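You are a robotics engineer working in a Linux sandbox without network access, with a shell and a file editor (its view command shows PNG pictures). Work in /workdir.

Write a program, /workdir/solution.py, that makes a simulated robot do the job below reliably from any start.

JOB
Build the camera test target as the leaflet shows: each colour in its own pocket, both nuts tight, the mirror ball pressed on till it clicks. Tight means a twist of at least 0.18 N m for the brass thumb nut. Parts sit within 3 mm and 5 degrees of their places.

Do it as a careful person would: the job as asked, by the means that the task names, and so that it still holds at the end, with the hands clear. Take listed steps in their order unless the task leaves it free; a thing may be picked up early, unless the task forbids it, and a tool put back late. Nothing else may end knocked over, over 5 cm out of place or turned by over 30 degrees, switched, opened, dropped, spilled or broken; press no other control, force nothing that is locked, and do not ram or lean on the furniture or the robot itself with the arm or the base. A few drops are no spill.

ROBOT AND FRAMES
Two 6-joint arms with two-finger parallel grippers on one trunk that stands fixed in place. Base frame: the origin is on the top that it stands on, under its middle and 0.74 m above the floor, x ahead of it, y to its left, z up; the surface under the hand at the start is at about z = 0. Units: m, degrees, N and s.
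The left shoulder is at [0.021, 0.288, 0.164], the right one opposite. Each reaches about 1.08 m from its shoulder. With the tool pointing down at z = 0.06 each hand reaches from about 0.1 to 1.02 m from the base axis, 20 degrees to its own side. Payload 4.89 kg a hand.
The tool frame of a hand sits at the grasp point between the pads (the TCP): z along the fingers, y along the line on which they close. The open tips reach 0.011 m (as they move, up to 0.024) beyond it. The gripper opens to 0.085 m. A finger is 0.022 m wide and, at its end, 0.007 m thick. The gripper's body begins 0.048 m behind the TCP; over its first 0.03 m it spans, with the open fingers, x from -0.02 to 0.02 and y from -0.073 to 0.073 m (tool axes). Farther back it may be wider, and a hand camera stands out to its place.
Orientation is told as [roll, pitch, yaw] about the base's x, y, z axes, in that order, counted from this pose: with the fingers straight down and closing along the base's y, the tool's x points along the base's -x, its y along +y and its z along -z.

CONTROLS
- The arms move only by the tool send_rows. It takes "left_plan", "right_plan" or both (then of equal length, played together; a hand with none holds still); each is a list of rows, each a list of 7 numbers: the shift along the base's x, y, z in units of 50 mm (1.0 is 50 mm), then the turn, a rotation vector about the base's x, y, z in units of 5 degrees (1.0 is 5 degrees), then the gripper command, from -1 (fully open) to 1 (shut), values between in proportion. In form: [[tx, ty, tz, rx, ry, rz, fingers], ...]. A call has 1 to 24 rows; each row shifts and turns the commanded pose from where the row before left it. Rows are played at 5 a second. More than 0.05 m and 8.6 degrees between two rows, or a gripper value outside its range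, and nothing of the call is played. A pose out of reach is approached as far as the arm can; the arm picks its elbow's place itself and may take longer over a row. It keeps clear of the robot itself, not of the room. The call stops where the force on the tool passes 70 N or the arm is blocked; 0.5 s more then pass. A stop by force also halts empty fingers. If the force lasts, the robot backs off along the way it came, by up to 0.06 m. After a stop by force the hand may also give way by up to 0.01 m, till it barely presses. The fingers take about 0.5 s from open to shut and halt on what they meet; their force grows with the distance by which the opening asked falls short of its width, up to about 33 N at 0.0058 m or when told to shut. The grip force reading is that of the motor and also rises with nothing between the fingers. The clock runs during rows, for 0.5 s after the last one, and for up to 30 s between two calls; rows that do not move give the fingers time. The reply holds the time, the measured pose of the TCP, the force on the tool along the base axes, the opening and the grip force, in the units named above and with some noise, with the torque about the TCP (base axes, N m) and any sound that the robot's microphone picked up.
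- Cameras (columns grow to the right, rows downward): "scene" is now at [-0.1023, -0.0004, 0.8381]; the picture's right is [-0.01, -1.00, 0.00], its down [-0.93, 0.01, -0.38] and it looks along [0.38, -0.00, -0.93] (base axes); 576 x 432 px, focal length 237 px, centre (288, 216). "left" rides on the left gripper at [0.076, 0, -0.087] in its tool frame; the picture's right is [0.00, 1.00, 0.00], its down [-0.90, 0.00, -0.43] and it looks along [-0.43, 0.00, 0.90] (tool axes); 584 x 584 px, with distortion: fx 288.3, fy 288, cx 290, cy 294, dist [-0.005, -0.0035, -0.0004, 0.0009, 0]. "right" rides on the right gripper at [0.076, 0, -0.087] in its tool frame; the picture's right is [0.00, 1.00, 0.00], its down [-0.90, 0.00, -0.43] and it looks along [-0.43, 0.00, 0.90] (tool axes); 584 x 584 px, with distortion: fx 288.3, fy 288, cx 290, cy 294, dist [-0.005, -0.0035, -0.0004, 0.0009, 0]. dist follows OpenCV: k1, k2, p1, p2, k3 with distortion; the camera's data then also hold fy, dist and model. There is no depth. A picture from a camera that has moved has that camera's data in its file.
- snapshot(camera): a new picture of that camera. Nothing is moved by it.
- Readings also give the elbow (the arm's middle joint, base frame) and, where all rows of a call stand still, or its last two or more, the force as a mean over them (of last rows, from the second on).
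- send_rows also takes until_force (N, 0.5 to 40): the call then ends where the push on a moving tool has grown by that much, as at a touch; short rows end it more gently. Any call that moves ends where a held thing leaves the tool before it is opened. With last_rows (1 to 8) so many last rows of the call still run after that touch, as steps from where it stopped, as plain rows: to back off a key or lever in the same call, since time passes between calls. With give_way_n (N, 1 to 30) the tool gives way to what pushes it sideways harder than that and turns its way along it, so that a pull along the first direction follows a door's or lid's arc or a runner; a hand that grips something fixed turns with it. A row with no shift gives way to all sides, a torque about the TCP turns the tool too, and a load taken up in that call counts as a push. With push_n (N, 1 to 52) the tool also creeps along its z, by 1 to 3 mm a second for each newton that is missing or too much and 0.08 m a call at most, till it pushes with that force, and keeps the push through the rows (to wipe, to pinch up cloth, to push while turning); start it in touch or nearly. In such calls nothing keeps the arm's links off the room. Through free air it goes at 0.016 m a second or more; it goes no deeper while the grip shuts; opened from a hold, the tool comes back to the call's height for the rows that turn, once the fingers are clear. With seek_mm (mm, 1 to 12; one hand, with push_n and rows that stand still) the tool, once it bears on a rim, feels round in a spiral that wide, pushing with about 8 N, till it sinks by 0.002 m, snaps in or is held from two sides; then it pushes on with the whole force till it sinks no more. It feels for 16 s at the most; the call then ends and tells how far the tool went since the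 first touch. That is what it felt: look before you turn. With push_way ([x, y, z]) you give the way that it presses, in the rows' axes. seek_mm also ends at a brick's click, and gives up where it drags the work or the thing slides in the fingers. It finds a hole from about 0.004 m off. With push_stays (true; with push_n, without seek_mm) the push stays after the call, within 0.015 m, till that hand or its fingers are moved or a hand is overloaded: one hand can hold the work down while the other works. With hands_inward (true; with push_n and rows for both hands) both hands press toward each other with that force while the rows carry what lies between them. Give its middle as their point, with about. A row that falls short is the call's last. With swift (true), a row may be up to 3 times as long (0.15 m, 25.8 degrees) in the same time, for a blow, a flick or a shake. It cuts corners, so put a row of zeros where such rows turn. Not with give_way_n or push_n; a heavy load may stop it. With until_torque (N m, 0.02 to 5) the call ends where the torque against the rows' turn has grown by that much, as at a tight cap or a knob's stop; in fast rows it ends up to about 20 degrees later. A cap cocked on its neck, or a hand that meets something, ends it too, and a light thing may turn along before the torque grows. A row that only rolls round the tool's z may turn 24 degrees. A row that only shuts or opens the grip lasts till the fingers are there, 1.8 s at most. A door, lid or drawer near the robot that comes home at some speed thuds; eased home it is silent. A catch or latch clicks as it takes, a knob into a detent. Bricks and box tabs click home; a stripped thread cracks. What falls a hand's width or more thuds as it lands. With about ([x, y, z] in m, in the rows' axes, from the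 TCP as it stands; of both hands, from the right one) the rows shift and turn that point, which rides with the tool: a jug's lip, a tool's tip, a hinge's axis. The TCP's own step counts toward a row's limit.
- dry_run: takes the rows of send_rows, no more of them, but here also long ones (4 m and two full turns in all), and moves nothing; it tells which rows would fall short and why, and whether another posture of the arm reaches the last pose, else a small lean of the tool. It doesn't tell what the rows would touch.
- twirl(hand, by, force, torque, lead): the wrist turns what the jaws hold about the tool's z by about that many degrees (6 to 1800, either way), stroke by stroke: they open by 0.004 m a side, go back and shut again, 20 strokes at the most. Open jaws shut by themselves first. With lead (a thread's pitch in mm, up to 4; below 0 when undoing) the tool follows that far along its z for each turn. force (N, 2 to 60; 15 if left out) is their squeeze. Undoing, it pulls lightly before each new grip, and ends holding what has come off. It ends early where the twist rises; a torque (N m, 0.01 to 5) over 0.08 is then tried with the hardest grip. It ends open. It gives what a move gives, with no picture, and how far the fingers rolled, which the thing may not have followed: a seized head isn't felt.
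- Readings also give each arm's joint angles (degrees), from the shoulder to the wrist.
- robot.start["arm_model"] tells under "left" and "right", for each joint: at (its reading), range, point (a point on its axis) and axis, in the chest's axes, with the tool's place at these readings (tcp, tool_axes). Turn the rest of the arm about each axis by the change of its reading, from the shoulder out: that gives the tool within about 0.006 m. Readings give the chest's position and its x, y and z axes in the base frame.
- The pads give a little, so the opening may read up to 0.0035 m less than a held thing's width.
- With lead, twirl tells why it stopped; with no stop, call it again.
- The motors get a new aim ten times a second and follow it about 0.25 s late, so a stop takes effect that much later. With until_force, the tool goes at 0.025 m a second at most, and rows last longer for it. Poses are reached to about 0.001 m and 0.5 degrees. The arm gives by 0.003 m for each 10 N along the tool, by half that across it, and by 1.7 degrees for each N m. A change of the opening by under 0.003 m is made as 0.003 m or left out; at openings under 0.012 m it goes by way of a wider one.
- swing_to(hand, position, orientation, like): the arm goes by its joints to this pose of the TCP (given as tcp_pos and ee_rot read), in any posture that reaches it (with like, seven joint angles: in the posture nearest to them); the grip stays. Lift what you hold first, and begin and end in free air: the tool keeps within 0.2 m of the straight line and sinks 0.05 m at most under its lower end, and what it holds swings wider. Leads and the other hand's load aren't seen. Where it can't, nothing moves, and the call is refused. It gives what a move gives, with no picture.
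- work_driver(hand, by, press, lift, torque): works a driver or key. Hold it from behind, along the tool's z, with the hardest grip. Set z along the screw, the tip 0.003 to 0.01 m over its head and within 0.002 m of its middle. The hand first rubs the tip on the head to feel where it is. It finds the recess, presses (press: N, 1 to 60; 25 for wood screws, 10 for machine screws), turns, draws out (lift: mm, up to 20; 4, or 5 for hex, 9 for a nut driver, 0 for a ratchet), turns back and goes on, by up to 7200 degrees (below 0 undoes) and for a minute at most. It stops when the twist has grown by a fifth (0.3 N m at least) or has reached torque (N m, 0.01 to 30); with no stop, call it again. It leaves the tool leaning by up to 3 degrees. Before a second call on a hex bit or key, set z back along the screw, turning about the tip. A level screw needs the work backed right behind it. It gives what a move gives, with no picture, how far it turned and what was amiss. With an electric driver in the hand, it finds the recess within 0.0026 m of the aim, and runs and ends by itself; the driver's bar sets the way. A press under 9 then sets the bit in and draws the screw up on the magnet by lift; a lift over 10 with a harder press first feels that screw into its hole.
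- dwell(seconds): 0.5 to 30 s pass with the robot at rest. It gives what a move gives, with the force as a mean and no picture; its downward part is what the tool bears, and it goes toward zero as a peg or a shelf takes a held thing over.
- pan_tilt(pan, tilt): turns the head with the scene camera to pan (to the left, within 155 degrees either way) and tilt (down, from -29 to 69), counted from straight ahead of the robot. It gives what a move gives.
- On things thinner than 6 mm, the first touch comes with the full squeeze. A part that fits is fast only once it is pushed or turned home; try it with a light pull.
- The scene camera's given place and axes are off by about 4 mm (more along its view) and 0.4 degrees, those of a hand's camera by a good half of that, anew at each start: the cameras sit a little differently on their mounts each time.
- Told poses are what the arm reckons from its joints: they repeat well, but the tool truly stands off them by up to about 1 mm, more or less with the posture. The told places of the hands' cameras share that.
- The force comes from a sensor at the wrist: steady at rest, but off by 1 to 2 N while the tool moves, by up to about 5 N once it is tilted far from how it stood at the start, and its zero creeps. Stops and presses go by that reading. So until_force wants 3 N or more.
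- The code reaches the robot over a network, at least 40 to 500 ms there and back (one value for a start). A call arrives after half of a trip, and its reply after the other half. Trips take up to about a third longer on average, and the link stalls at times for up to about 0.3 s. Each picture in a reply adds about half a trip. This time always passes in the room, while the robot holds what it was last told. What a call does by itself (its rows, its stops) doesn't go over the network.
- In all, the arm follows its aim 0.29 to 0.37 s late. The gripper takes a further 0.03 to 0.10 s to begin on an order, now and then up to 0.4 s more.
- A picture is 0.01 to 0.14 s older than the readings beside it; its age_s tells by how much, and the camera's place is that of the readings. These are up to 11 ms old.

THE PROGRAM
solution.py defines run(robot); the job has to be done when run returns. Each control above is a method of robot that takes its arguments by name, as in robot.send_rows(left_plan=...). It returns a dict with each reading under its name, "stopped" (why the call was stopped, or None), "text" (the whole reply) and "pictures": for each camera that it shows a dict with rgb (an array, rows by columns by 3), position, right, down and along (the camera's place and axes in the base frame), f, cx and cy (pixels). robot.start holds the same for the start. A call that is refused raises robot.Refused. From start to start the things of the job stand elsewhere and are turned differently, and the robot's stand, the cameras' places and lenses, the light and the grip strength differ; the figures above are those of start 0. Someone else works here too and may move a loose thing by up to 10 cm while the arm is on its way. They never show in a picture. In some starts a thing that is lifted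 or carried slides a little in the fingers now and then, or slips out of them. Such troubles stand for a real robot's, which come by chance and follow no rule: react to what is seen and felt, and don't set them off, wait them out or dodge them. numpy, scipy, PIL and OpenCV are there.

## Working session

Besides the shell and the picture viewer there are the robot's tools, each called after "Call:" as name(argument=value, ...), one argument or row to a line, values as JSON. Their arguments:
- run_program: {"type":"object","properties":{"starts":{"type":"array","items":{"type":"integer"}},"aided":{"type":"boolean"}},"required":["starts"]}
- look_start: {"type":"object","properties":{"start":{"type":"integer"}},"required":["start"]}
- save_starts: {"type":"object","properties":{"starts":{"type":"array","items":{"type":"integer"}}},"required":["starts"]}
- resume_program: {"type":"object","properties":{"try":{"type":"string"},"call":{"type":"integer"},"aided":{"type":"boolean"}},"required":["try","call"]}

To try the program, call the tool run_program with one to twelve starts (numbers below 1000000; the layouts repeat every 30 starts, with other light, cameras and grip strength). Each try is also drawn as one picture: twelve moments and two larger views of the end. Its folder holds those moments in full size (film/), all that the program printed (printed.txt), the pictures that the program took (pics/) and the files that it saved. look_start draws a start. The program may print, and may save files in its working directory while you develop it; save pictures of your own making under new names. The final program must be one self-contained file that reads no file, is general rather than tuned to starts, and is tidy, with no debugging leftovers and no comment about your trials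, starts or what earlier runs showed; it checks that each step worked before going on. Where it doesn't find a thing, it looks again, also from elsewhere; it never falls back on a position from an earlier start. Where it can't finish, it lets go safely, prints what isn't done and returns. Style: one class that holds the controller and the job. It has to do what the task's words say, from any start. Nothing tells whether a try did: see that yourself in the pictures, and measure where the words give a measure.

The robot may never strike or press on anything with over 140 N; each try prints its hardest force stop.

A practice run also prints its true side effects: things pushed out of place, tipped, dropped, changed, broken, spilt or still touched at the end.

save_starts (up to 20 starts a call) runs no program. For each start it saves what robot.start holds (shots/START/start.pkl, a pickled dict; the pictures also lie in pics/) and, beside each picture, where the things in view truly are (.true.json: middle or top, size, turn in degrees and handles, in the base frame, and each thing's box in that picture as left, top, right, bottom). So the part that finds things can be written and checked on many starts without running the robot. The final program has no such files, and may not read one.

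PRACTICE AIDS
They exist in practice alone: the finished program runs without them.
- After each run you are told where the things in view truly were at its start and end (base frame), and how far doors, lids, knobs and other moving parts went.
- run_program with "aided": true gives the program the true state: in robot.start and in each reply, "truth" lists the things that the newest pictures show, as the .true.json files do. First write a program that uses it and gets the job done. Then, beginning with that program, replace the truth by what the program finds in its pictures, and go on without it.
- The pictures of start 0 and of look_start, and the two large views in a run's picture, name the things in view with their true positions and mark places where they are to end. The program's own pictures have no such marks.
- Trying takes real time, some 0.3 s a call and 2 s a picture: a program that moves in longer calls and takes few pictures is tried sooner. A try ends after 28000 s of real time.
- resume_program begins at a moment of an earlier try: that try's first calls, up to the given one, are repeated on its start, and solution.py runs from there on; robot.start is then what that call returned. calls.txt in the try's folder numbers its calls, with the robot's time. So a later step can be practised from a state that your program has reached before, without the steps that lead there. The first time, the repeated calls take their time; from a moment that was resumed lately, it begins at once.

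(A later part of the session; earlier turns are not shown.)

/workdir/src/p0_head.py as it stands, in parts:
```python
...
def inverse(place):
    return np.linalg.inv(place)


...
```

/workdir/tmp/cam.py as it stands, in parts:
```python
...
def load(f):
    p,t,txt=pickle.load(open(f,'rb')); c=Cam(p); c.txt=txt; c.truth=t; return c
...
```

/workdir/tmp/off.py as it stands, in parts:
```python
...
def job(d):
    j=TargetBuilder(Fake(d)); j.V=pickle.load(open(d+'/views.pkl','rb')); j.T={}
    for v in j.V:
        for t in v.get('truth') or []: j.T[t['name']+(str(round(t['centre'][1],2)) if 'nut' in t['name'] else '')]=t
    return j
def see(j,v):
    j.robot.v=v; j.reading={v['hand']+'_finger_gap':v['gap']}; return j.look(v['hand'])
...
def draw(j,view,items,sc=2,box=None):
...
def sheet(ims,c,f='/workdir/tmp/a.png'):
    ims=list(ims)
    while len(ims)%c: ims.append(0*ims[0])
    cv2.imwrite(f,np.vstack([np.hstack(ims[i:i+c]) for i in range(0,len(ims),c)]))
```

```bash
cd /workdir
cat >> tmp/off.py <<'E'
def at(j,k):
    v=j.V[k]; j.correction[v['hand']]=v['corr']; j.calibrated={'left','right'}; j.base=v['base']; j.seated=set(v['seated']); j.mask_on_base=v['mob']; j.places=dict(v['places']); j.white=v['white']
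    j.held=SimpleNamespace(**v['held']) if v['held'] else None
    return see(j,v)
def rel(a, b):
    d = inverse(a) @ b; return np.r_[d[:3, 3] * 1e3, np.degrees(cv2.Rodrigues(d[:3, :3])[0].ravel())]
E
cat > tmp/t12.py <<'E'
exec(open('/workdir/tmp/off.py').read())
j=job('runs/015_start0'); ims=[]
for k in (26,31,35,83,87,18,99,103,111,112):
    v=at(j,k); ims.append(draw(j,v,[(j.held.kind,v.tool@j.held.place)],3,200 if 0 else 190))
sheet(ims,5)
for f in ('009_start0/n0_held','009_start0/n0_hover','010_start0/ball_held','010_start0/ball_hover','009_start0/mask_hover'):
    t=pickle.load(open(f'runs/{f}.pkl','rb'))[1]; print(f,[(x['name'],x['foot_top_z'],x['tilt']) for x in t if x.get('foot_top_z',[0])[0]>.03])
E
python3 tmp/t12.py; grep -A1 -E "want" runs/008_start0/printed.txt | cut -c1-70 | grep -v '^--'
```

```text
009_start0/n0_held [('brass thumb nut', [0.101, 0.117], 0)]
009_start0/n0_hover [('brass thumb nut', [0.047, 0.063], 0)]
010_start0/ball_held [('brass thumb nut', [0.031, 0.047], 0), ('mirror ball', [0.064, 0.126], 0)]
010_start0/ball_hover [('brass thumb nut', [0.031, 0.047], 0), ('mirror ball', [0.044, 0.106], 0)]
009_start0/mask_hover [('window mask', [0.046, 0.067], 0)]
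   want [0.2454 0.0734 0.0429]
stopped stopped in row 1 (right hand): the force on the tool changed b
   want [0.234  0.018  0.0416]
stopped stopped in row 1 (right hand): the force on the tool changed b
   want [ 0.2306 -0.0379  0.0416]
stopped stopped in row 1 (right hand): the force on the tool changed b
   want [0.1815 0.0773 0.0416]
stopped stopped in row 1 (right hand): the force on the tool changed b
   want [0.1873 0.0208 0.0425]
stopped stopped in row 1 (right hand): the force on the tool changed b
   want [ 0.1747 -0.0345  0.0416]
stopped stopped in row 1 (right hand): the force on the tool changed b
```

View /workdir/tmp/a.png

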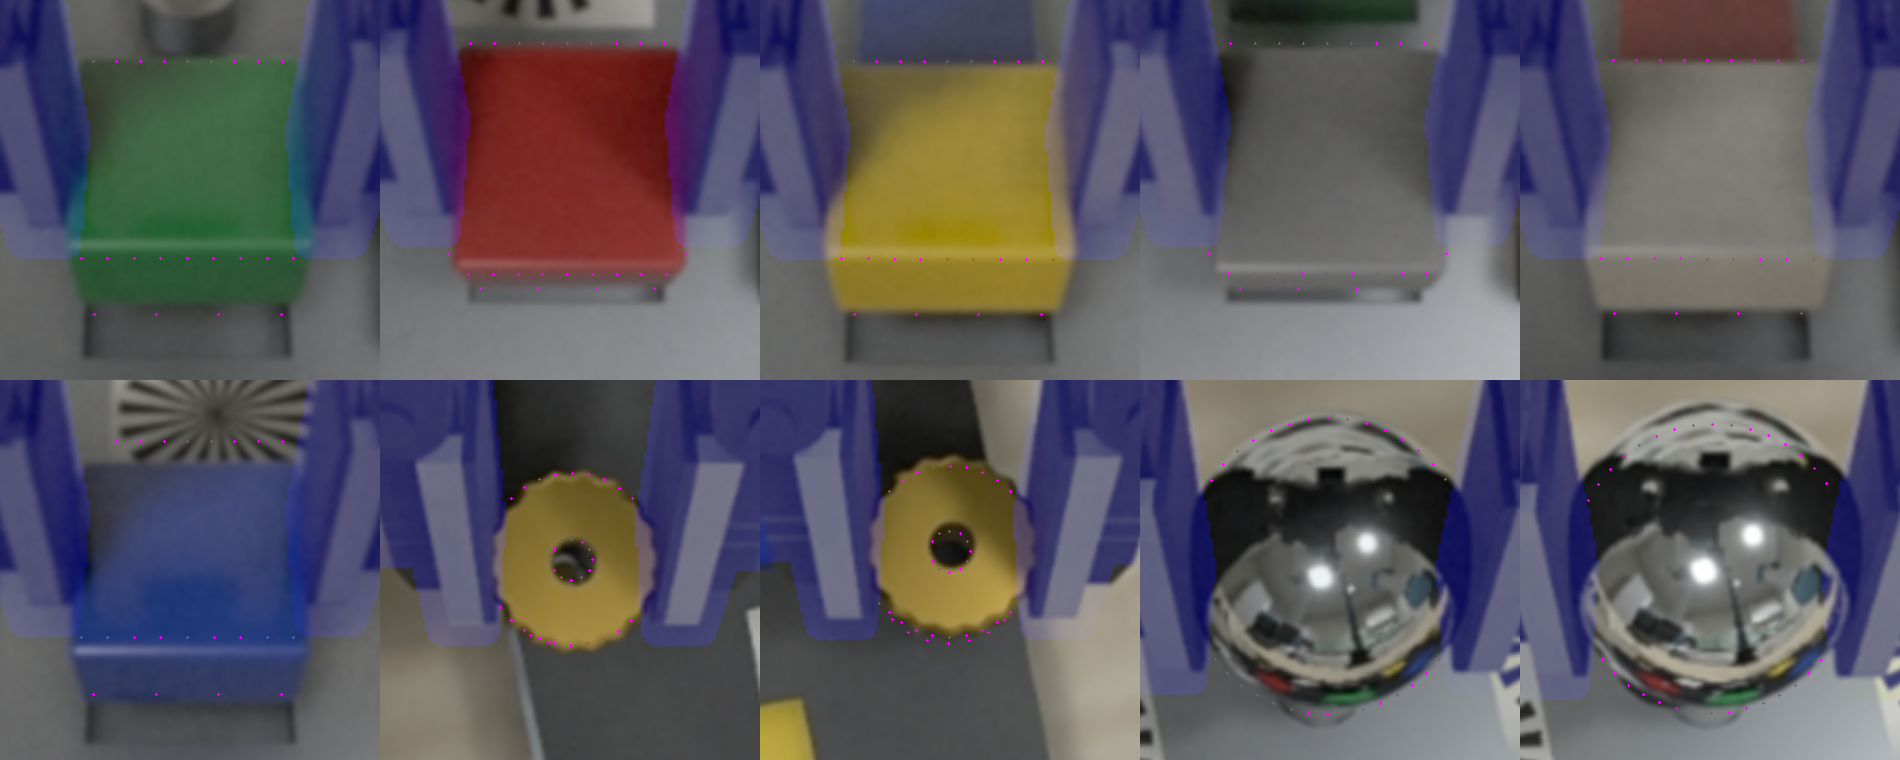

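```bash
cd /workdir && wc -l src/*.py && cat src/build.py
```

```text
    6 src/build.py
   59 src/dev.py
  162 src/p0_head.py
   63 src/p0b_parts.py
  149 src/p1_motion.py
  214 src/p2_sight.py
  133 src/p3_find.py
  365 src/p4_job.py
 1151 total
import glob,sys
s=''.join(open(f).read() for f in sorted(glob.glob('/workdir/src/p*.py')))
if 'final' not in sys.argv: s+=open('/workdir/src/dev.py').read()
for a in sys.argv[1:]:
    if a.endswith('.py'): s+=open(a).read()
open('/workdir/solution.py','w').write(s); compile(s,'s','exec')
```

```bash
cd /workdir && cat src/p0_head.py src/p0b_parts.py
```

```text
"""Builds the camera test target: six colour blocks, the window mask, two thumb nuts and the mirror ball.

A hand's pose is [x, y, z, roll, pitch, yaw] in m and degrees. A part's place is a 4 x 4 frame at the
middle of its foot. The base's own x runs along its long side and its y toward the stars.
"""
import itertools
from types import SimpleNamespace

import cv2
import numpy as np
from scipy.optimize import least_squares, linear_sum_assignment
from scipy.spatial.transform import Rotation

SIDE = {"left": 1, "right": -1}
FINGERS_DOWN = np.diag([-1.0, 1.0, -1.0])
OPEN = 0.085
YAW_RANGE = {"left": (-165, 95), "right": (-95, 165)}
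ARM_AXIS = {"left": (0.06, 0.42), "right": (0.06, -0.42)}
CLEAR_RAY = np.array([-0.096, 0.0, 0.995])

PLATE_TOP = 0.017
POCKETS = {
    "blue block": (0.056, 0.004, 0.010), "green block": (0.0, 0.004, 0.010), "red block": (-0.056, 0.004, 0.010),
    "yellow block": (0.056, -0.052, 0.010), "grey block": (0.0, -0.052, 0.010), "white block": (-0.056, -0.052, 0.010),
}
STUDS = {"first nut": (-0.104, -0.024, 0.038), "second nut": (0.104, -0.024, 0.038)}
SEATS = {**POCKETS, "mask": (0.0, -0.024, 0.028), **STUDS, "ball": (0.0, 0.066, 0.028)}
COLOURS = {  # red, green and blue, as shares of the star labels' white
    "blue block": (0.21, 0.28, 0.68), "green block": (0.21, 0.64, 0.30), "red block": (0.74, 0.19, 0.18),
    "yellow block": (0.92, 0.77, 0.12), "grey block": (0.52, 0.52, 0.53), "white block": (0.97, 0.97, 0.96),
}
PITCH = 0.001
NUT_SNUG = 0.0327
TIGHT = 0.26
BALL_RADIUS = 0.020
BALL_HEIGHT = 0.042
STEM_RADIUS = 0.011


def frame(position=(0, 0, 0), turn=(0, 0, 0)):
    """The frame with this origin and this rotation vector (radians)."""
    result = np.eye(4)
    result[:3, :3] = cv2.Rodrigues(np.array(turn, float))[0]
    result[:3, 3] = position
    return result


def tool_frame(pose):
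    result = frame(pose[:3])
    result[:3, :3] = Rotation.from_euler("xyz", pose[3:], degrees=True).as_matrix() @ FINGERS_DOWN
    return result


def carried(place, points):
    """Points given in the frame `place`, told in the frame that it stands in."""
    return np.asarray(points, float) @ place[:3, :3].T + place[:3, 3]


def inverse(place):
    return np.linalg.inv(place)


def wrap(angle, period=360):
    return (angle + period / 2) % period - period / 2


def heading(place):
    return np.degrees(np.arctan2(place[1, 0], place[0, 0]))


def tilt(place):
    return np.degrees(np.arccos(np.clip(place[2, 2], -1, 1)))


def raised(pose, by):
    return pose + [0, 0, by, 0, 0, 0]


def corners(box):
    return np.array(list(itertools.product(*box)))


def gripper_boxes(opening):
    """Boxes in the tool frame round the fingers, their links and the palm, then the body, camera and wrist."""
    half = opening / 2
    tip = fingertip_reach(opening)
    boxes = []
    for side in (-1, 1):
        for thick, inner, outer, back, front in (
                (0.011, half, half + 0.008, tip - 0.038, tip),
                (0.012, half, half + 0.017, tip - 0.050, tip - 0.021),
                (0.018, half, min(half + 0.032, 0.073), -0.06, tip - 0.040),
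                (0.020, min(half, 0.02), 0.066, -0.07, tip - 0.056)):
            boxes.append([(-thick, thick), sorted((side * inner, side * outer)), (back, front)])
    boxes += [[(-0.02, 0.02), (-0.073, 0.073), (-0.078, -0.048)], [(-0.04, 0.04), (-0.05, 0.05), (-0.16, -0.07)],
              [(0.04, 0.10), (-0.03, 0.03), (-0.12, -0.07)], [(-0.06, 0.06), (-0.06, 0.06), (-0.31, -0.16)]]
    return np.array(boxes)


# An outline is an array of edge points, a row each: position, direction along the edge, the side from
# which it shows (zero: from all sides), and 1 for fine detail that only a close fit may use.

def rim(points, outward, shows=0):
    along = np.c_[-outward[:, 1], outward[:, 0], np.zeros(len(points))]
    return np.c_[points, along, shows * outward, np.zeros(len(points))]


def rectangle(middle, width, depth, spacing, shows=0):
    sides = []
    for outward, reach, length in (((1, 0, 0), width, depth), ((-1, 0, 0), width, depth),
                                   ((0, 1, 0), depth, width), ((0, -1, 0), depth, width)):
        along = np.linspace(0.003 - length / 2, length / 2 - 0.003, int(length / spacing))[:, None]
        points = np.add(middle, np.multiply(outward, reach / 2)) + along * [outward[1], outward[0], 0]
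        sides.append(rim(points, np.tile(outward, (len(points), 1)), shows))
    return np.vstack(sides)


def circle(middle, radius, count, shows=0):
    angles = np.arange(count) * 2 * np.pi / count
    outward = np.c_[np.cos(angles), np.sin(angles), np.zeros(count)]
    return rim(np.add(middle, radius * outward), outward, shows)


def star(middle):
    rays = np.vstack([circle(middle, radius, 36) for radius in (0.015, 0.019)])
    rays[:, 3:6] = np.c_[rays[:, 4], -rays[:, 3], rays[:, 5]]
    rays[:, 9] = 1
    return np.vstack([rays, rectangle(middle, 0.046, 0.046, 0.006)])


def placed_outline(place, outline):
    turned = outline[:, :9].reshape(-1, 3, 3) @ place[:3, :3].T
    turned[:, 0] += place[:3, 3]
    return np.c_[turned.reshape(-1, 9), outline[:, 9]]


def mask_outline():
    edges = []
    for level, shows in ((0.004, -1), (0.0, 1)):
        edges.append(rectangle((0, 0, level), 0.232, 0.112, 0.006, shows))
        edges += [rectangle((x, y, level), 0.03, 0.03, 0.006, -shows)
                  for x in (-0.056, 0, 0.056) for y in (-0.028, 0.028)]
    return np.vstack(edges)


def ball_outline(eye):
    """The sphere's outline as seen from `eye`, and as much of the stem's as the sphere leaves free."""
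    toward = eye - [0, 0, BALL_HEIGHT]
    facing = frame((0, 0, BALL_HEIGHT), Rotation.align_vectors([toward], [[0, 0, 1]])[0].as_rotvec())
    ratio = BALL_RADIUS / np.linalg.norm(toward)
    sphere = circle((0, 0, BALL_RADIUS * ratio), BALL_RADIUS * np.sqrt(1 - ratio ** 2), 48)
    stem = [circle((0, 0, 0), STEM_RADIUS, 40, 1)]
    for side in (-1, 1):
        angle = np.arctan2(eye[1], eye[0]) + side * np.arccos(min(STEM_RADIUS / np.hypot(*eye[:2]), 1))
        stem.append([[STEM_RADIUS * np.cos(angle), STEM_RADIUS * np.sin(angle), level, 0, 0, 1, 0, 0, 0, 0]
                     for level in np.arange(0.002, 0.022, 0.0015)])
    stem = np.vstack(stem)
    rays = (eye - stem[:, :3]) / np.linalg.norm(eye - stem[:, :3], axis=1, keepdims=True)
    free = np.linalg.norm(np.cross(toward, rays), axis=1) > BALL_RADIUS + 0.0015
    return np.vstack([placed_outline(facing, sphere), stem[free]])


# face: height of the edges that are searched for; period: turn after which the part looks the same;
# feet: heights at which it may lie; plain: the least rating of a real one; width, approach, release: openings;
# hold: where the tool's axis crosses the part's; floor: the fingertips' height over the foot;
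# leans: the tool's leans about the closing line, best first; radius: the part's reach round its axis;
# lead: how far above its seat the part first meets the base; play: how far above its seat it counts as home.
PARTS = {
    "base": SimpleNamespace(face=0, period=360, yaw_step=2, feet=(0,), plain=0.55),
    "block": SimpleNamespace(
        outline=np.vstack([rectangle((0, 0, 0.018), 0.036, 0.036, 0.004), rectangle((0, 0, 0), 0.036, 0.036, 0.008, 1)]),
        face=0.018, period=90, yaw_step=6, feet=(0.003, 0.010, 0.017, 0.027), plain=0.5,
        width=0.036, approach=0.050, release=0.043, hold=0.015, floor=0.009, leans=(0, 10, 20, 28, 35, -15, -25),
        radius=0.026, lead=0.007, play=0.003),
    "mask": SimpleNamespace(
        outline=mask_outline(), face=0.004, period=180, yaw_step=2, feet=(0.002, 0.013, 0.026, 0.036), plain=0.55,
        width=0.012, approach=0.030, release=0.026, hold=0.013, floor=0.007, leans=(0, 10, -10, 20, -20, 30, -30),
        radius=0.13, lead=0.013, play=0.004),
    "nut": SimpleNamespace(
        outline=np.vstack([circle((0, 0, 0.016), 0.0125, 32), circle((0, 0, 0.016), 0.003, 12),
                           circle((0, 0, 0.006), 0.0125, 24, 1)]),
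        face=0.016, period=0, yaw_step=1, feet=(-0.002, 0.004, 0.010, 0.017, 0.024, 0.032, 0.038), plain=0.45,
        width=0.025, approach=0.040, release=0.034, hold=0.011, floor=0.004, leans=(25, 30, 35, 15, 0, -15),
        radius=0.013, lead=0.003, play=0.0015),
    "ball": SimpleNamespace(
        outline=circle((0, 0, BALL_HEIGHT), BALL_RADIUS, 48),
        face=0, period=0, yaw_step=1, feet=(-0.02, -0.012, -0.004, 0.004, 0.012, 0.020, 0.028), plain=0.27,
        width=0.039, approach=0.060, release=0.055, hold=BALL_HEIGHT, floor=0.026, leans=(0, -10, 10, 20, 28, 35),
        radius=0.02, lead=0.009, play=0.002),
}


def kind_of(name):
    return name.split()[-1]


def facing(place, yaw, period):
    """The same place, told with the one of its like sides in front that is nearest to `yaw`."""
    turn = yaw - heading(place)
    return place @ frame(turn=(0, 0, np.radians(turn - wrap(turn, period) if period else turn)))


def levelled(place):
    return frame(place[:3, 3], (0, 0, np.radians(heading(place))))


def pose_of(tool, near):
    """The hand's pose for a tool frame, its angles unwound to lie nearest to those of the pose `near`."""
    angles = Rotation.from_matrix(tool[:3, :3] @ FINGERS_DOWN).as_euler("xyz", degrees=True)
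    return np.r_[tool[:3, 3], near[3:] + wrap(angles - near[3:])]


def fingertip_reach(opening):
    return np.interp(opening, [0.03, 0.05, 0.07, OPEN], [0.024, 0.0214, 0.0165, 0.011])


def grip_pose(kind, place, yaw, lean):
    """The pose in which the hand holds a part that stands at this place."""
    part, angle = PARTS[kind], np.radians(lean)
    height = part.floor + fingertip_reach(part.width) * np.cos(angle) + 0.009 * abs(np.sin(angle))
    out = (height - part.hold) * np.tan(angle)
    x, y, _ = carried(place, (0, 0, part.hold))
    return np.array([x + out * np.cos(np.radians(yaw)), y + out * np.sin(np.radians(yaw)), place[2, 3] + height, 0, lean, yaw])
```

```bash
cd /workdir && cat src/p1_motion.py src/p2_sight.py
```

```text
class TargetBuilder:
    def __init__(self, robot):
        self.robot = robot
        self.reading = robot.start
        self.aim = {hand: np.r_[robot.start[hand + "_tcp_pos"], robot.start[hand + "_ee_rot"]] for hand in SIDE}
        self.opening = {hand: OPEN for hand in SIDE}
        self.mount = {hand: inverse(tool_frame(self.aim[hand])) @ self.camera_frame(robot.start["pictures"][hand])
                      for hand in SIDE}
        self.correction = {hand: np.eye(4) for hand in SIDE}
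        self.calibrated = set()
        self.seated = set()
        self.mask_on_base = None
        self.white = {}
        self.base = None
        self.places = {}
        self.homes = {}
        self.rear = 0.385
        self.working = None
        self.held = None
        self.nut_levels = {}

    # ---------------------------------------------------------------- moving

    def measured(self, hand):
        pose = np.r_[self.reading[hand + "_tcp_pos"], self.reading[hand + "_ee_rot"]]
        pose[3:] = self.aim[hand][3:] + wrap(pose[3:] - self.aim[hand][3:])
        return pose

    def gap(self, hand):
        return self.reading[hand + "_finger_gap"]

    def path(self, hand, goals, step, turn):
        """Poses from the commanded one through the goals, at most `step` m and `turn` degrees apart."""
        poses = [self.aim[hand]]
        for goal in goals:
            start, change = poses[-1], goal - poses[-1]
            count = int(np.ceil(max(np.linalg.norm(change[:3]) / step, np.abs(change[3:]).sum() / turn, 1)))
            poses += [start + change * k / count for k in range(1, count + 1)]
        return np.array(poses)

    def rows(self, hand, poses):
        turns = Rotation.from_euler("xyz", poses[:, 3:], degrees=True)
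        turns = (turns[1:] * turns[:-1].inv()).as_rotvec(degrees=True)
        fingers = np.full(len(turns), 1 - 2 * self.opening[hand] / OPEN)
        return np.c_[np.diff(poses[:, :3], axis=0) / 0.05, turns / 5, fingers].tolist()

    def move(self, hand, *goals, opening=None, step=0.045, turn=8.0, rest=0, **options):
        """Leads the hand through the goals; returns why it stopped short, or None."""
        if opening is not None:
            self.opening[hand] = opening
        goals = list(goals or [self.aim[hand]])
        poses = self.path(hand, goals + goals[-1:] * rest, step, turn)
        for first in range(0, len(poses) - 1, 24):
            part = poses[first:first + 25]
            self.reading = self.robot.send_rows(**{hand + "_plan": self.rows(hand, part)}, **options)
            self.aim[hand] = part[-1]
            stopped = self.reading["stopped"] or ("out of reach" if "out of reach" in self.reading["text"] else None)
            if stopped:
                self.aim[hand] = self.measured(hand)
                return stopped
        error = self.measured(hand) - self.aim[hand]
        self.aim[hand] = self.aim[hand] + 0.35 * error
        return None

    def reachable(self, hand, *goals):
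        poses = self.path(hand, goals, 0.25, 45)
        return "every row is in reach" in self.robot.dry_run(**{hand + "_plan": self.rows(hand, poses)})["text"]

    def view_pose(self, hand, point, angles, distance):
        """The pose from which the hand's camera has the point in the part of its picture that is free of fingers."""
        axes = tool_frame(np.r_[0, 0, 0, angles])[:3, :3]
        return np.r_[point - axes @ (self.mount[hand][:3, 3] + distance * CLEAR_RAY), angles]

    def obstacles(self, but=None):
        """Points on the base and on the parts, as far as they are known."""
        clouds = [np.empty((0, 3))]
        places = dict(self.places)
        if self.base is not None:
            places.update({name: self.base @ frame(SEATS[name]) for name in self.seated})
            pins = [circle((*SEATS[name][:2], level), radius, 8) for name in (*STUDS, "ball")
                    for level, radius in ((0.028, 0.009), (0.041, 0.003))]
            clouds.append(carried(self.base, np.vstack(pins + [rectangle((0, 0, PLATE_TOP), 0.236, 0.18, 0.008)])[:, :3]))
        for name, place in places.items():
            if name != but:
                kind = kind_of(name)
                tops = {"mask": [rectangle((0, 0, 0.02), 0.046, 0.012, 0.005)], "ball": [circle((0, 0, 0.06), 0.01, 8)]}
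                clouds.append(carried(place, np.vstack([PARTS[kind].outline] + tops.get(kind, []))[:, :3]))
        return np.vstack(clouds)

    def rear_risk(self, pose, opening):
        """How far (mm) the hand or its load reaches into the room that the leaflet and the tub may take up."""
        points = np.vstack([corners(box) for box in gripper_boxes(opening)])
        if self.held is not None:
            points = np.vstack([points, carried(self.held.place, PARTS[self.held.kind].outline[::8, :3])])
        x, y, z = carried(tool_frame(pose), points).T
        leaflet = np.minimum.reduce([x - self.rear - 0.5 * z, 0.29 - z, 0.34 - np.abs(y)])
        tub = np.minimum.reduce([x - max(self.rear, 0.40), 0.10 - z, -0.16 - y])
        return 1000 * max(leaflet.max(), tub.max(), 0)

    def crowding(self, pose, opening, cloud):
        """How much (mm) the hand lacks of a safe distance from the points on its way down to the pose."""
        boxes = gripper_boxes(opening)
        cloud = cloud[np.linalg.norm(cloud[:, :2] - pose[:2], axis=1) < 0.16]
        points = np.vstack([carried(inverse(tool_frame(raised(pose, up))), cloud) for up in (0, 0.012, 0.03)])[:, None]
        outside = np.maximum(boxes[:, :, 0] - points, points - boxes[:, :, 1])
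        distance = np.linalg.norm(np.maximum(outside, 0), axis=2) + np.minimum(outside.max(2), 0)
        return 1000 * max(0.005 - distance.min(initial=1), 0)

    def strain(self, hand, pose):
        """How much (mm) the wrist lacks of the distance that it needs from the arm's own foot."""
        wrist = carried(tool_frame(pose), (0, 0, -0.242))
        return 1000 * max(0.265 - np.linalg.norm(wrist[:2] - ARM_AXIS[hand]), 0)

    def route(self, hand, goal, level):
        """Waypoints up to the level, across and down to the goal; by a bend toward the robot if that is safer."""
        start = self.aim[hand]
        high = max(level, start[2], goal[2])
        first, last = raised(start, high - start[2]), raised(goal, high - goal[2])
        routes = [[first, last, goal]]
        for x, up in ((0.28, 0.0), (0.22, 0.0), (0.28, 0.06), (0.34, 0.0)):
            middle = np.r_[x, np.clip((start[1] + goal[1]) / 2, -0.2, 0.2), high + up]
            routes.append([first, np.r_[middle, start[3:]], np.r_[middle, 0, 0, (start[5] + goal[5]) / 2],
                           np.r_[middle, goal[3:]], last, goal])
        risks = [round(max(self.rear_risk(pose, self.opening[hand]) for pose in self.path(hand, way, 0.05, 15)) / 5)
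                 for way in routes]
        for k in np.argsort(risks, kind="stable"):
            if self.reachable(hand, *routes[k]):
                return routes[k]
        return None

    def travel(self, hand, goal, level=0.12, opening=None):
        """Brings the hand to rest at the goal, with the other one out of the way."""
        self.work_with(hand)
        way = self.route(hand, goal, level)
        if way is None:
            raise RuntimeError("no way leads there")
        stopped = self.move(hand, *way, opening=opening, rest=3)
        if stopped:
            raise RuntimeError(f"the hand stopped on its way ({stopped})")

    def park(self, hand):
        goal = np.array([0.42, 0.36 * SIDE[hand], 0.37, 0, 0, 0])
        self.move(hand, *(self.route(hand, goal, 0.37) or [raised(self.aim[hand], 0.1), goal]))

    def work_with(self, hand):
        if self.working not in (None, hand):
            self.park(self.working)
        self.working = hand

    # ---------------------------------------------------------------- seeing

    @staticmethod
    def camera_frame(picture):
        left, _, right = np.linalg.svd(np.array([picture["right"], picture["down"], picture["along"]], float).T)
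        place = frame(picture["position"])
        place[:3, :3] = left @ right
        return place

    def look(self, hand):
        """A picture from the hand's camera, with the pixels that the gripper hides struck out."""
        picture = self.robot.snapshot(camera=hand)["pictures"][hand]
        told = self.camera_frame(picture)
        view = SimpleNamespace(
            hand=hand, told=told, tool=told @ inverse(self.mount[hand]),
            image=cv2.GaussianBlur(picture["rgb"].astype(np.float32), (0, 0), 0.7),
            focal=np.array([picture["f"], picture.get("fy", picture["f"])]),
            centre=np.array([picture["cx"], picture["cy"]]), lens=picture.get("dist", [0.0] * 5),
            free=np.zeros(picture["rgb"].shape[:2], np.uint8))
        view.free[6:-6, 6:-6] = 1
        margin = 3 if hand in self.calibrated else 12
        for box in gripper_boxes(self.gap(hand))[:-3]:
            self.strike_out(view, carried(view.tool, corners(box)), margin)
        return view

    def strike_out(self, view, points, margin):
        inside = carried(inverse(self.camera(view)), points)
        pixels = inside[:, :2] / np.maximum(inside[:, 2:], 0.005) * view.focal + view.centre
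        hull = cv2.convexHull(np.round(pixels).astype(np.int32))
        cv2.fillConvexPoly(view.free, hull, 0)
        cv2.polylines(view.free, [hull], True, 0, 2 * margin)

    def camera(self, view):
        return view.told @ self.correction[view.hand]

    @staticmethod
    def project(view, camera, points):
        inside = (points - camera[:3, 3]) @ camera[:3, :3]
        depth = np.maximum(inside[..., 2], 1e-3)
        x, y = np.clip(inside[..., 0] / depth, -2, 2), np.clip(inside[..., 1] / depth, -2, 2)
        k1, k2, p1, p2, k3 = view.lens
        r2 = x * x + y * y
        gain = 1 + r2 * (k1 + r2 * (k2 + r2 * k3))
        bent = [x * gain + 2 * p1 * x * y + p2 * (r2 + 2 * x * x), y * gain + p1 * (r2 + 2 * y * y) + 2 * p2 * x * y]
        return np.stack(bent, -1) * view.focal + view.centre

    @staticmethod
    def sample(image, pixels, interpolation=cv2.INTER_LINEAR):
        maps = pixels.reshape(len(pixels), -1, 2).astype(np.float32)
        return cv2.remap(image, maps, None, interpolation).reshape(pixels.shape[:-1] + image.shape[2:])

    def colour_at(self, view, points):
        """The median colour at those of the points that the view shows; None if it shows under half of them."""
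        pixels = self.project(view, self.camera(view), points)
        shown = self.sample(view.free, pixels, cv2.INTER_NEAREST) > 0
        return np.median(self.sample(view.image, pixels)[shown], 0) if shown.mean() > 0.5 else None

    def visible_edges(self, view, camera, kind, place):
        """The outline's points that the view can show, in the part's frame, their pixels and picture normals."""
        eye = carried(inverse(place), camera[:3, 3])
        outline = ball_outline(eye) if kind == "ball" else self.outline(kind)
        outline = outline[((eye - outline[:, :3]) * outline[:, 6:9]).sum(1) >= 0]
        pixels = self.project(view, camera, carried(place, outline[:, :3]))
        along = self.project(view, camera, carried(place, outline[:, :3] + 1e-4 * outline[:, 3:6])) - pixels
        along /= np.linalg.norm(along, axis=1, keepdims=True) + 1e-12
        shown = self.sample(view.free, pixels, cv2.INTER_NEAREST) > 0
        return outline[shown], pixels[shown], np.c_[-along[:, 1], along[:, 0]][shown], shown.mean()

    def edge_offsets(self, view, pixels, normals, reach):
        """How far along each normal the picture's edge lies, and how plain it is."""
        steps = np.arange(-reach - 2, reach + 2.01, 0.25)
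        across = np.array([-1.5, 0, 1.5])[:, None] * np.c_[normals[:, 1], -normals[:, 0]][:, None, None]
        profile = self.sample(view.image, pixels[:, None, None] + steps[:, None, None] * normals[:, None, None] + across)
        profile = profile.mean(2)
        slope = np.linalg.norm(profile[:, 4:] - profile[:, :-4], axis=-1)
        steps = steps[2:-2]
        before, at, after = slope[:, :-2], slope[:, 1:-1], slope[:, 2:]
        merit = ((at >= before) & (at > after)) * np.sqrt(at) * np.exp(-0.5 * (steps[1:-1] / reach) ** 2)
        best = np.arange(len(pixels)), merit.argmax(1)
        shift = (before - after)[best] / (2 * (before - 2 * at + after)[best] - 1e-6)
        strength = at[best] * (merit[best] > 0)
        return steps[1:-1][best[1]] + 0.25 * np.clip(shift, -1, 1), strength ** 2 / (strength ** 2 + 36)

    def agreement(self, view, kind, place):
        """How well the picture's edges run along the outline (1 at best), and the share of it in view."""
        outline, pixels, normals, share = self.visible_edges(view, self.camera(view), kind, place)
        if len(outline) < 6:
            return 0.0, 0.0
        offsets, plain = self.edge_offsets(view, pixels, normals, 1.5)
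        tangents = np.c_[normals[:, 1], -normals[:, 0]]
        across, along = (((self.sample(view.image, pixels + way) - self.sample(view.image, pixels - way)) ** 2).sum(1)
                         for way in (normals, tangents))
        return float(np.mean((across - along) / (across + along + 60) * np.exp(-0.5 * (offsets / 1.2) ** 2))), share

    def fit(self, views, kind, place, spread, reaches=(4, 2.5, 1.5, 1.5), pivot=None, calibrate=False):
        """Moves the place till the part's outline lies on the pictures' edges.

        `spread` tells how far the place may be off along and about the axes of `pivot`. With `calibrate`
        the camera's seat on the hand is fitted as well, and each view may be off by a little.
        """
        pivot = place if pivot is None else pivot
        from_pivot = inverse(pivot) @ place
        hand = views[0].hand
        spread = np.r_[spread, [0.003, 0.003, 0.005] + [0.006] * 3 + [0.0001] * 3 * len(views) if calibrate else []]

        def unpack(scaled):
            x = scaled * spread
            cameras = [self.camera(view) for view in views]
            if calibrate:
                seat = frame(x[6:9], x[9:12])
                cameras = [frame(shift) @ camera @ seat for shift, camera in zip(x[12:].reshape(-1, 3), cameras)]
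            return pivot @ frame(x[:3], x[3:6]) @ from_pivot, cameras

        def errors(scaled, found, reach):
            where, cameras = unpack(scaled)
            misses = [((self.project(view, cameras[k], carried(where, points)) - pixels) * normals).sum(1) / reach * weight
                      for k, view, points, pixels, normals, weight in found]
            return np.concatenate(misses)

        scaled = np.zeros(len(spread))
        for reach in reaches:
            where, cameras = unpack(scaled)
            found = []
            for k, view in enumerate(views):
                outline, pixels, normals, _ = self.visible_edges(view, cameras[k], kind, where)
                used = (outline[:, 9] == 0) | (reach < 2)
                if used.any():
                    offsets, plain = self.edge_offsets(view, pixels[used], normals[used], reach)
                    found.append((k, view, outline[used, :3], pixels[used] + offsets[:, None] * normals[used],
                                  normals[used], plain))
            if not found:
                break
            start, misses = scaled, errors(scaled, found, reach)
            slopes = np.array([errors(start + nudge, found, reach) - misses for nudge in 1e-3 * np.eye(len(start))]).T / 1e-3
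            for _ in range(8):
                weights = 2 / (1 + ((misses + slopes @ (scaled - start)) / 0.3) ** 2)
                normal = slopes.T * weights
                scaled = np.linalg.solve(normal @ slopes + np.eye(len(start)), normal @ (slopes @ start - misses))
        if calibrate:
            x = scaled * spread
            self.correction[hand] = self.correction[hand] @ frame(x[6:9], x[9:12])
        return unpack(scaled)[0]

    def edge_field(self, views, grid, level):
        """Edge directions (as doubled angles) on a level plane, as all the views agree on them."""
        points = np.dstack([*grid, np.full(grid[0].shape, level)])
        total, count = 0, 0
        for view in views:
            pixels = self.project(view, self.camera(view), points)
            flat = self.sample(view.image, pixels)
            dx, dy = (cv2.Sobel(flat, cv2.CV_32F, *order, scale=0.25) for order in ((1, 0), (0, 1)))
            xx, yy, xy = (cv2.GaussianBlur((a * b).sum(2), (0, 0), 0.6) for a, b in ((dx, dx), (dy, dy), (dx, dy)))
            shown = self.sample(view.free, pixels, cv2.INTER_NEAREST)
            total = total + np.dstack([xx - yy, 2 * xy]) * (shown / (xx + yy + 150))[..., None]
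            count = count + shown
        return (total / np.maximum(count, 1)[..., None]).astype(np.float32)

    def candidates(self, views, kind, area, count):
        """The level places in the area (x from, x to, y from, y to) that the part's outline suits best."""
        part, cell = PARTS[kind], 0.0015
        outline = self.outline(kind)
        outline = outline[(outline[:, 2] >= part.face) | (kind == "base")]
        levels = np.round(outline[:, 2], 2)
        pad = int(np.hypot(outline[:, 0], outline[:, 1]).max() / cell) + 2
        xs, ys = (np.arange(low - pad * cell, high + pad * cell, cell) for low, high in (area[:2], area[2:]))
        best = np.zeros((len(ys) - 2 * pad, len(xs) - 2 * pad, 3), np.float32)
        for foot in part.feet:
            layers = [(layer, self.edge_field(views, np.meshgrid(xs, ys), foot + np.median(layer[:, 2])))
                      for layer in (outline[levels == level] for level in np.unique(levels))]
            for yaw in np.radians(np.arange(0, part.period or 1, part.yaw_step)):
                score = 0
                for layer, field in layers:
                    turned = placed_outline(frame(turn=(0, 0, yaw)), layer)
                    column, row = (np.round(turned[:, :2] / cell).astype(int) + pad).T
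                    doubled = 2 * np.arctan2(turned[:, 4], turned[:, 3])
                    pattern = np.zeros((2 * pad + 1, 2 * pad + 1, 2), np.float32)
                    np.add.at(pattern, (row, column), -np.c_[np.cos(doubled), np.sin(doubled)] / len(outline))
                    score = score + cv2.matchTemplate(field, pattern, cv2.TM_CCORR)
                better = score > best[..., 0]
                best[better] = np.c_[score[better], np.tile((foot, yaw), (better.sum(), 1))]
        places, score = [], best[..., 0].copy()
        while len(places) < count and score.max() > 0.15:
            row, column = np.unravel_index(score.argmax(), score.shape)
            places.append(frame((xs[column + pad], ys[row + pad], best[row, column, 1]), (0, 0, best[row, column, 2])))
            cv2.circle(score, (int(column), int(row)), 10, 0, -1)
        return places

    def sparkle(self, view, place):
        """How busy the picture is, in both directions, where the middle of the mirror ball would show."""
        camera = self.camera(view)
        grid = np.stack(np.meshgrid(*[np.linspace(-0.012, 0.012, 13)] * 2), -1)
        points = carried(place, (0, 0, BALL_HEIGHT)) + grid @ camera[:3, :2].T
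        patch = np.log(self.sample(view.image, self.project(view, camera, points)) + 20)
        busy = min(np.minimum(np.abs(np.diff(patch.mean(2), axis=axis)), 0.25).mean() for axis in (0, 1))
        return min(busy / 0.1, 1.0)

    def rating(self, views, kind, place):
        """The agreement over the views that show a fair share of the part."""
        scores, shares = np.array([self.agreement(view, kind, place) for view in views]).T
        shares = shares * (shares > 0.3)
        if kind == "ball":
            scores = scores * [self.sparkle(view, place) for view in views]
        return float(scores @ shares / max(shares.sum(), 0.3))

    def outline(self, kind):
        if kind != "base":
            return PARTS[kind].outline
        plate = rectangle((0, 0, PLATE_TOP), 0.236, 0.18, 0.006)
        edges = [star((x, 0.063, PLATE_TOP)) for x in (-0.062, 0.062)]
        if self.mask_on_base is not None:
            return np.vstack(edges + [plate[plate[:, 1] > 0.04], placed_outline(self.mask_on_base, PARTS["mask"].outline)])
        return np.vstack(edges + [plate] + [rectangle((x, y, PLATE_TOP), 0.038, 0.038, 0.007)
                                            for name, (x, y, _) in POCKETS.items() if name not in self.seated])
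```

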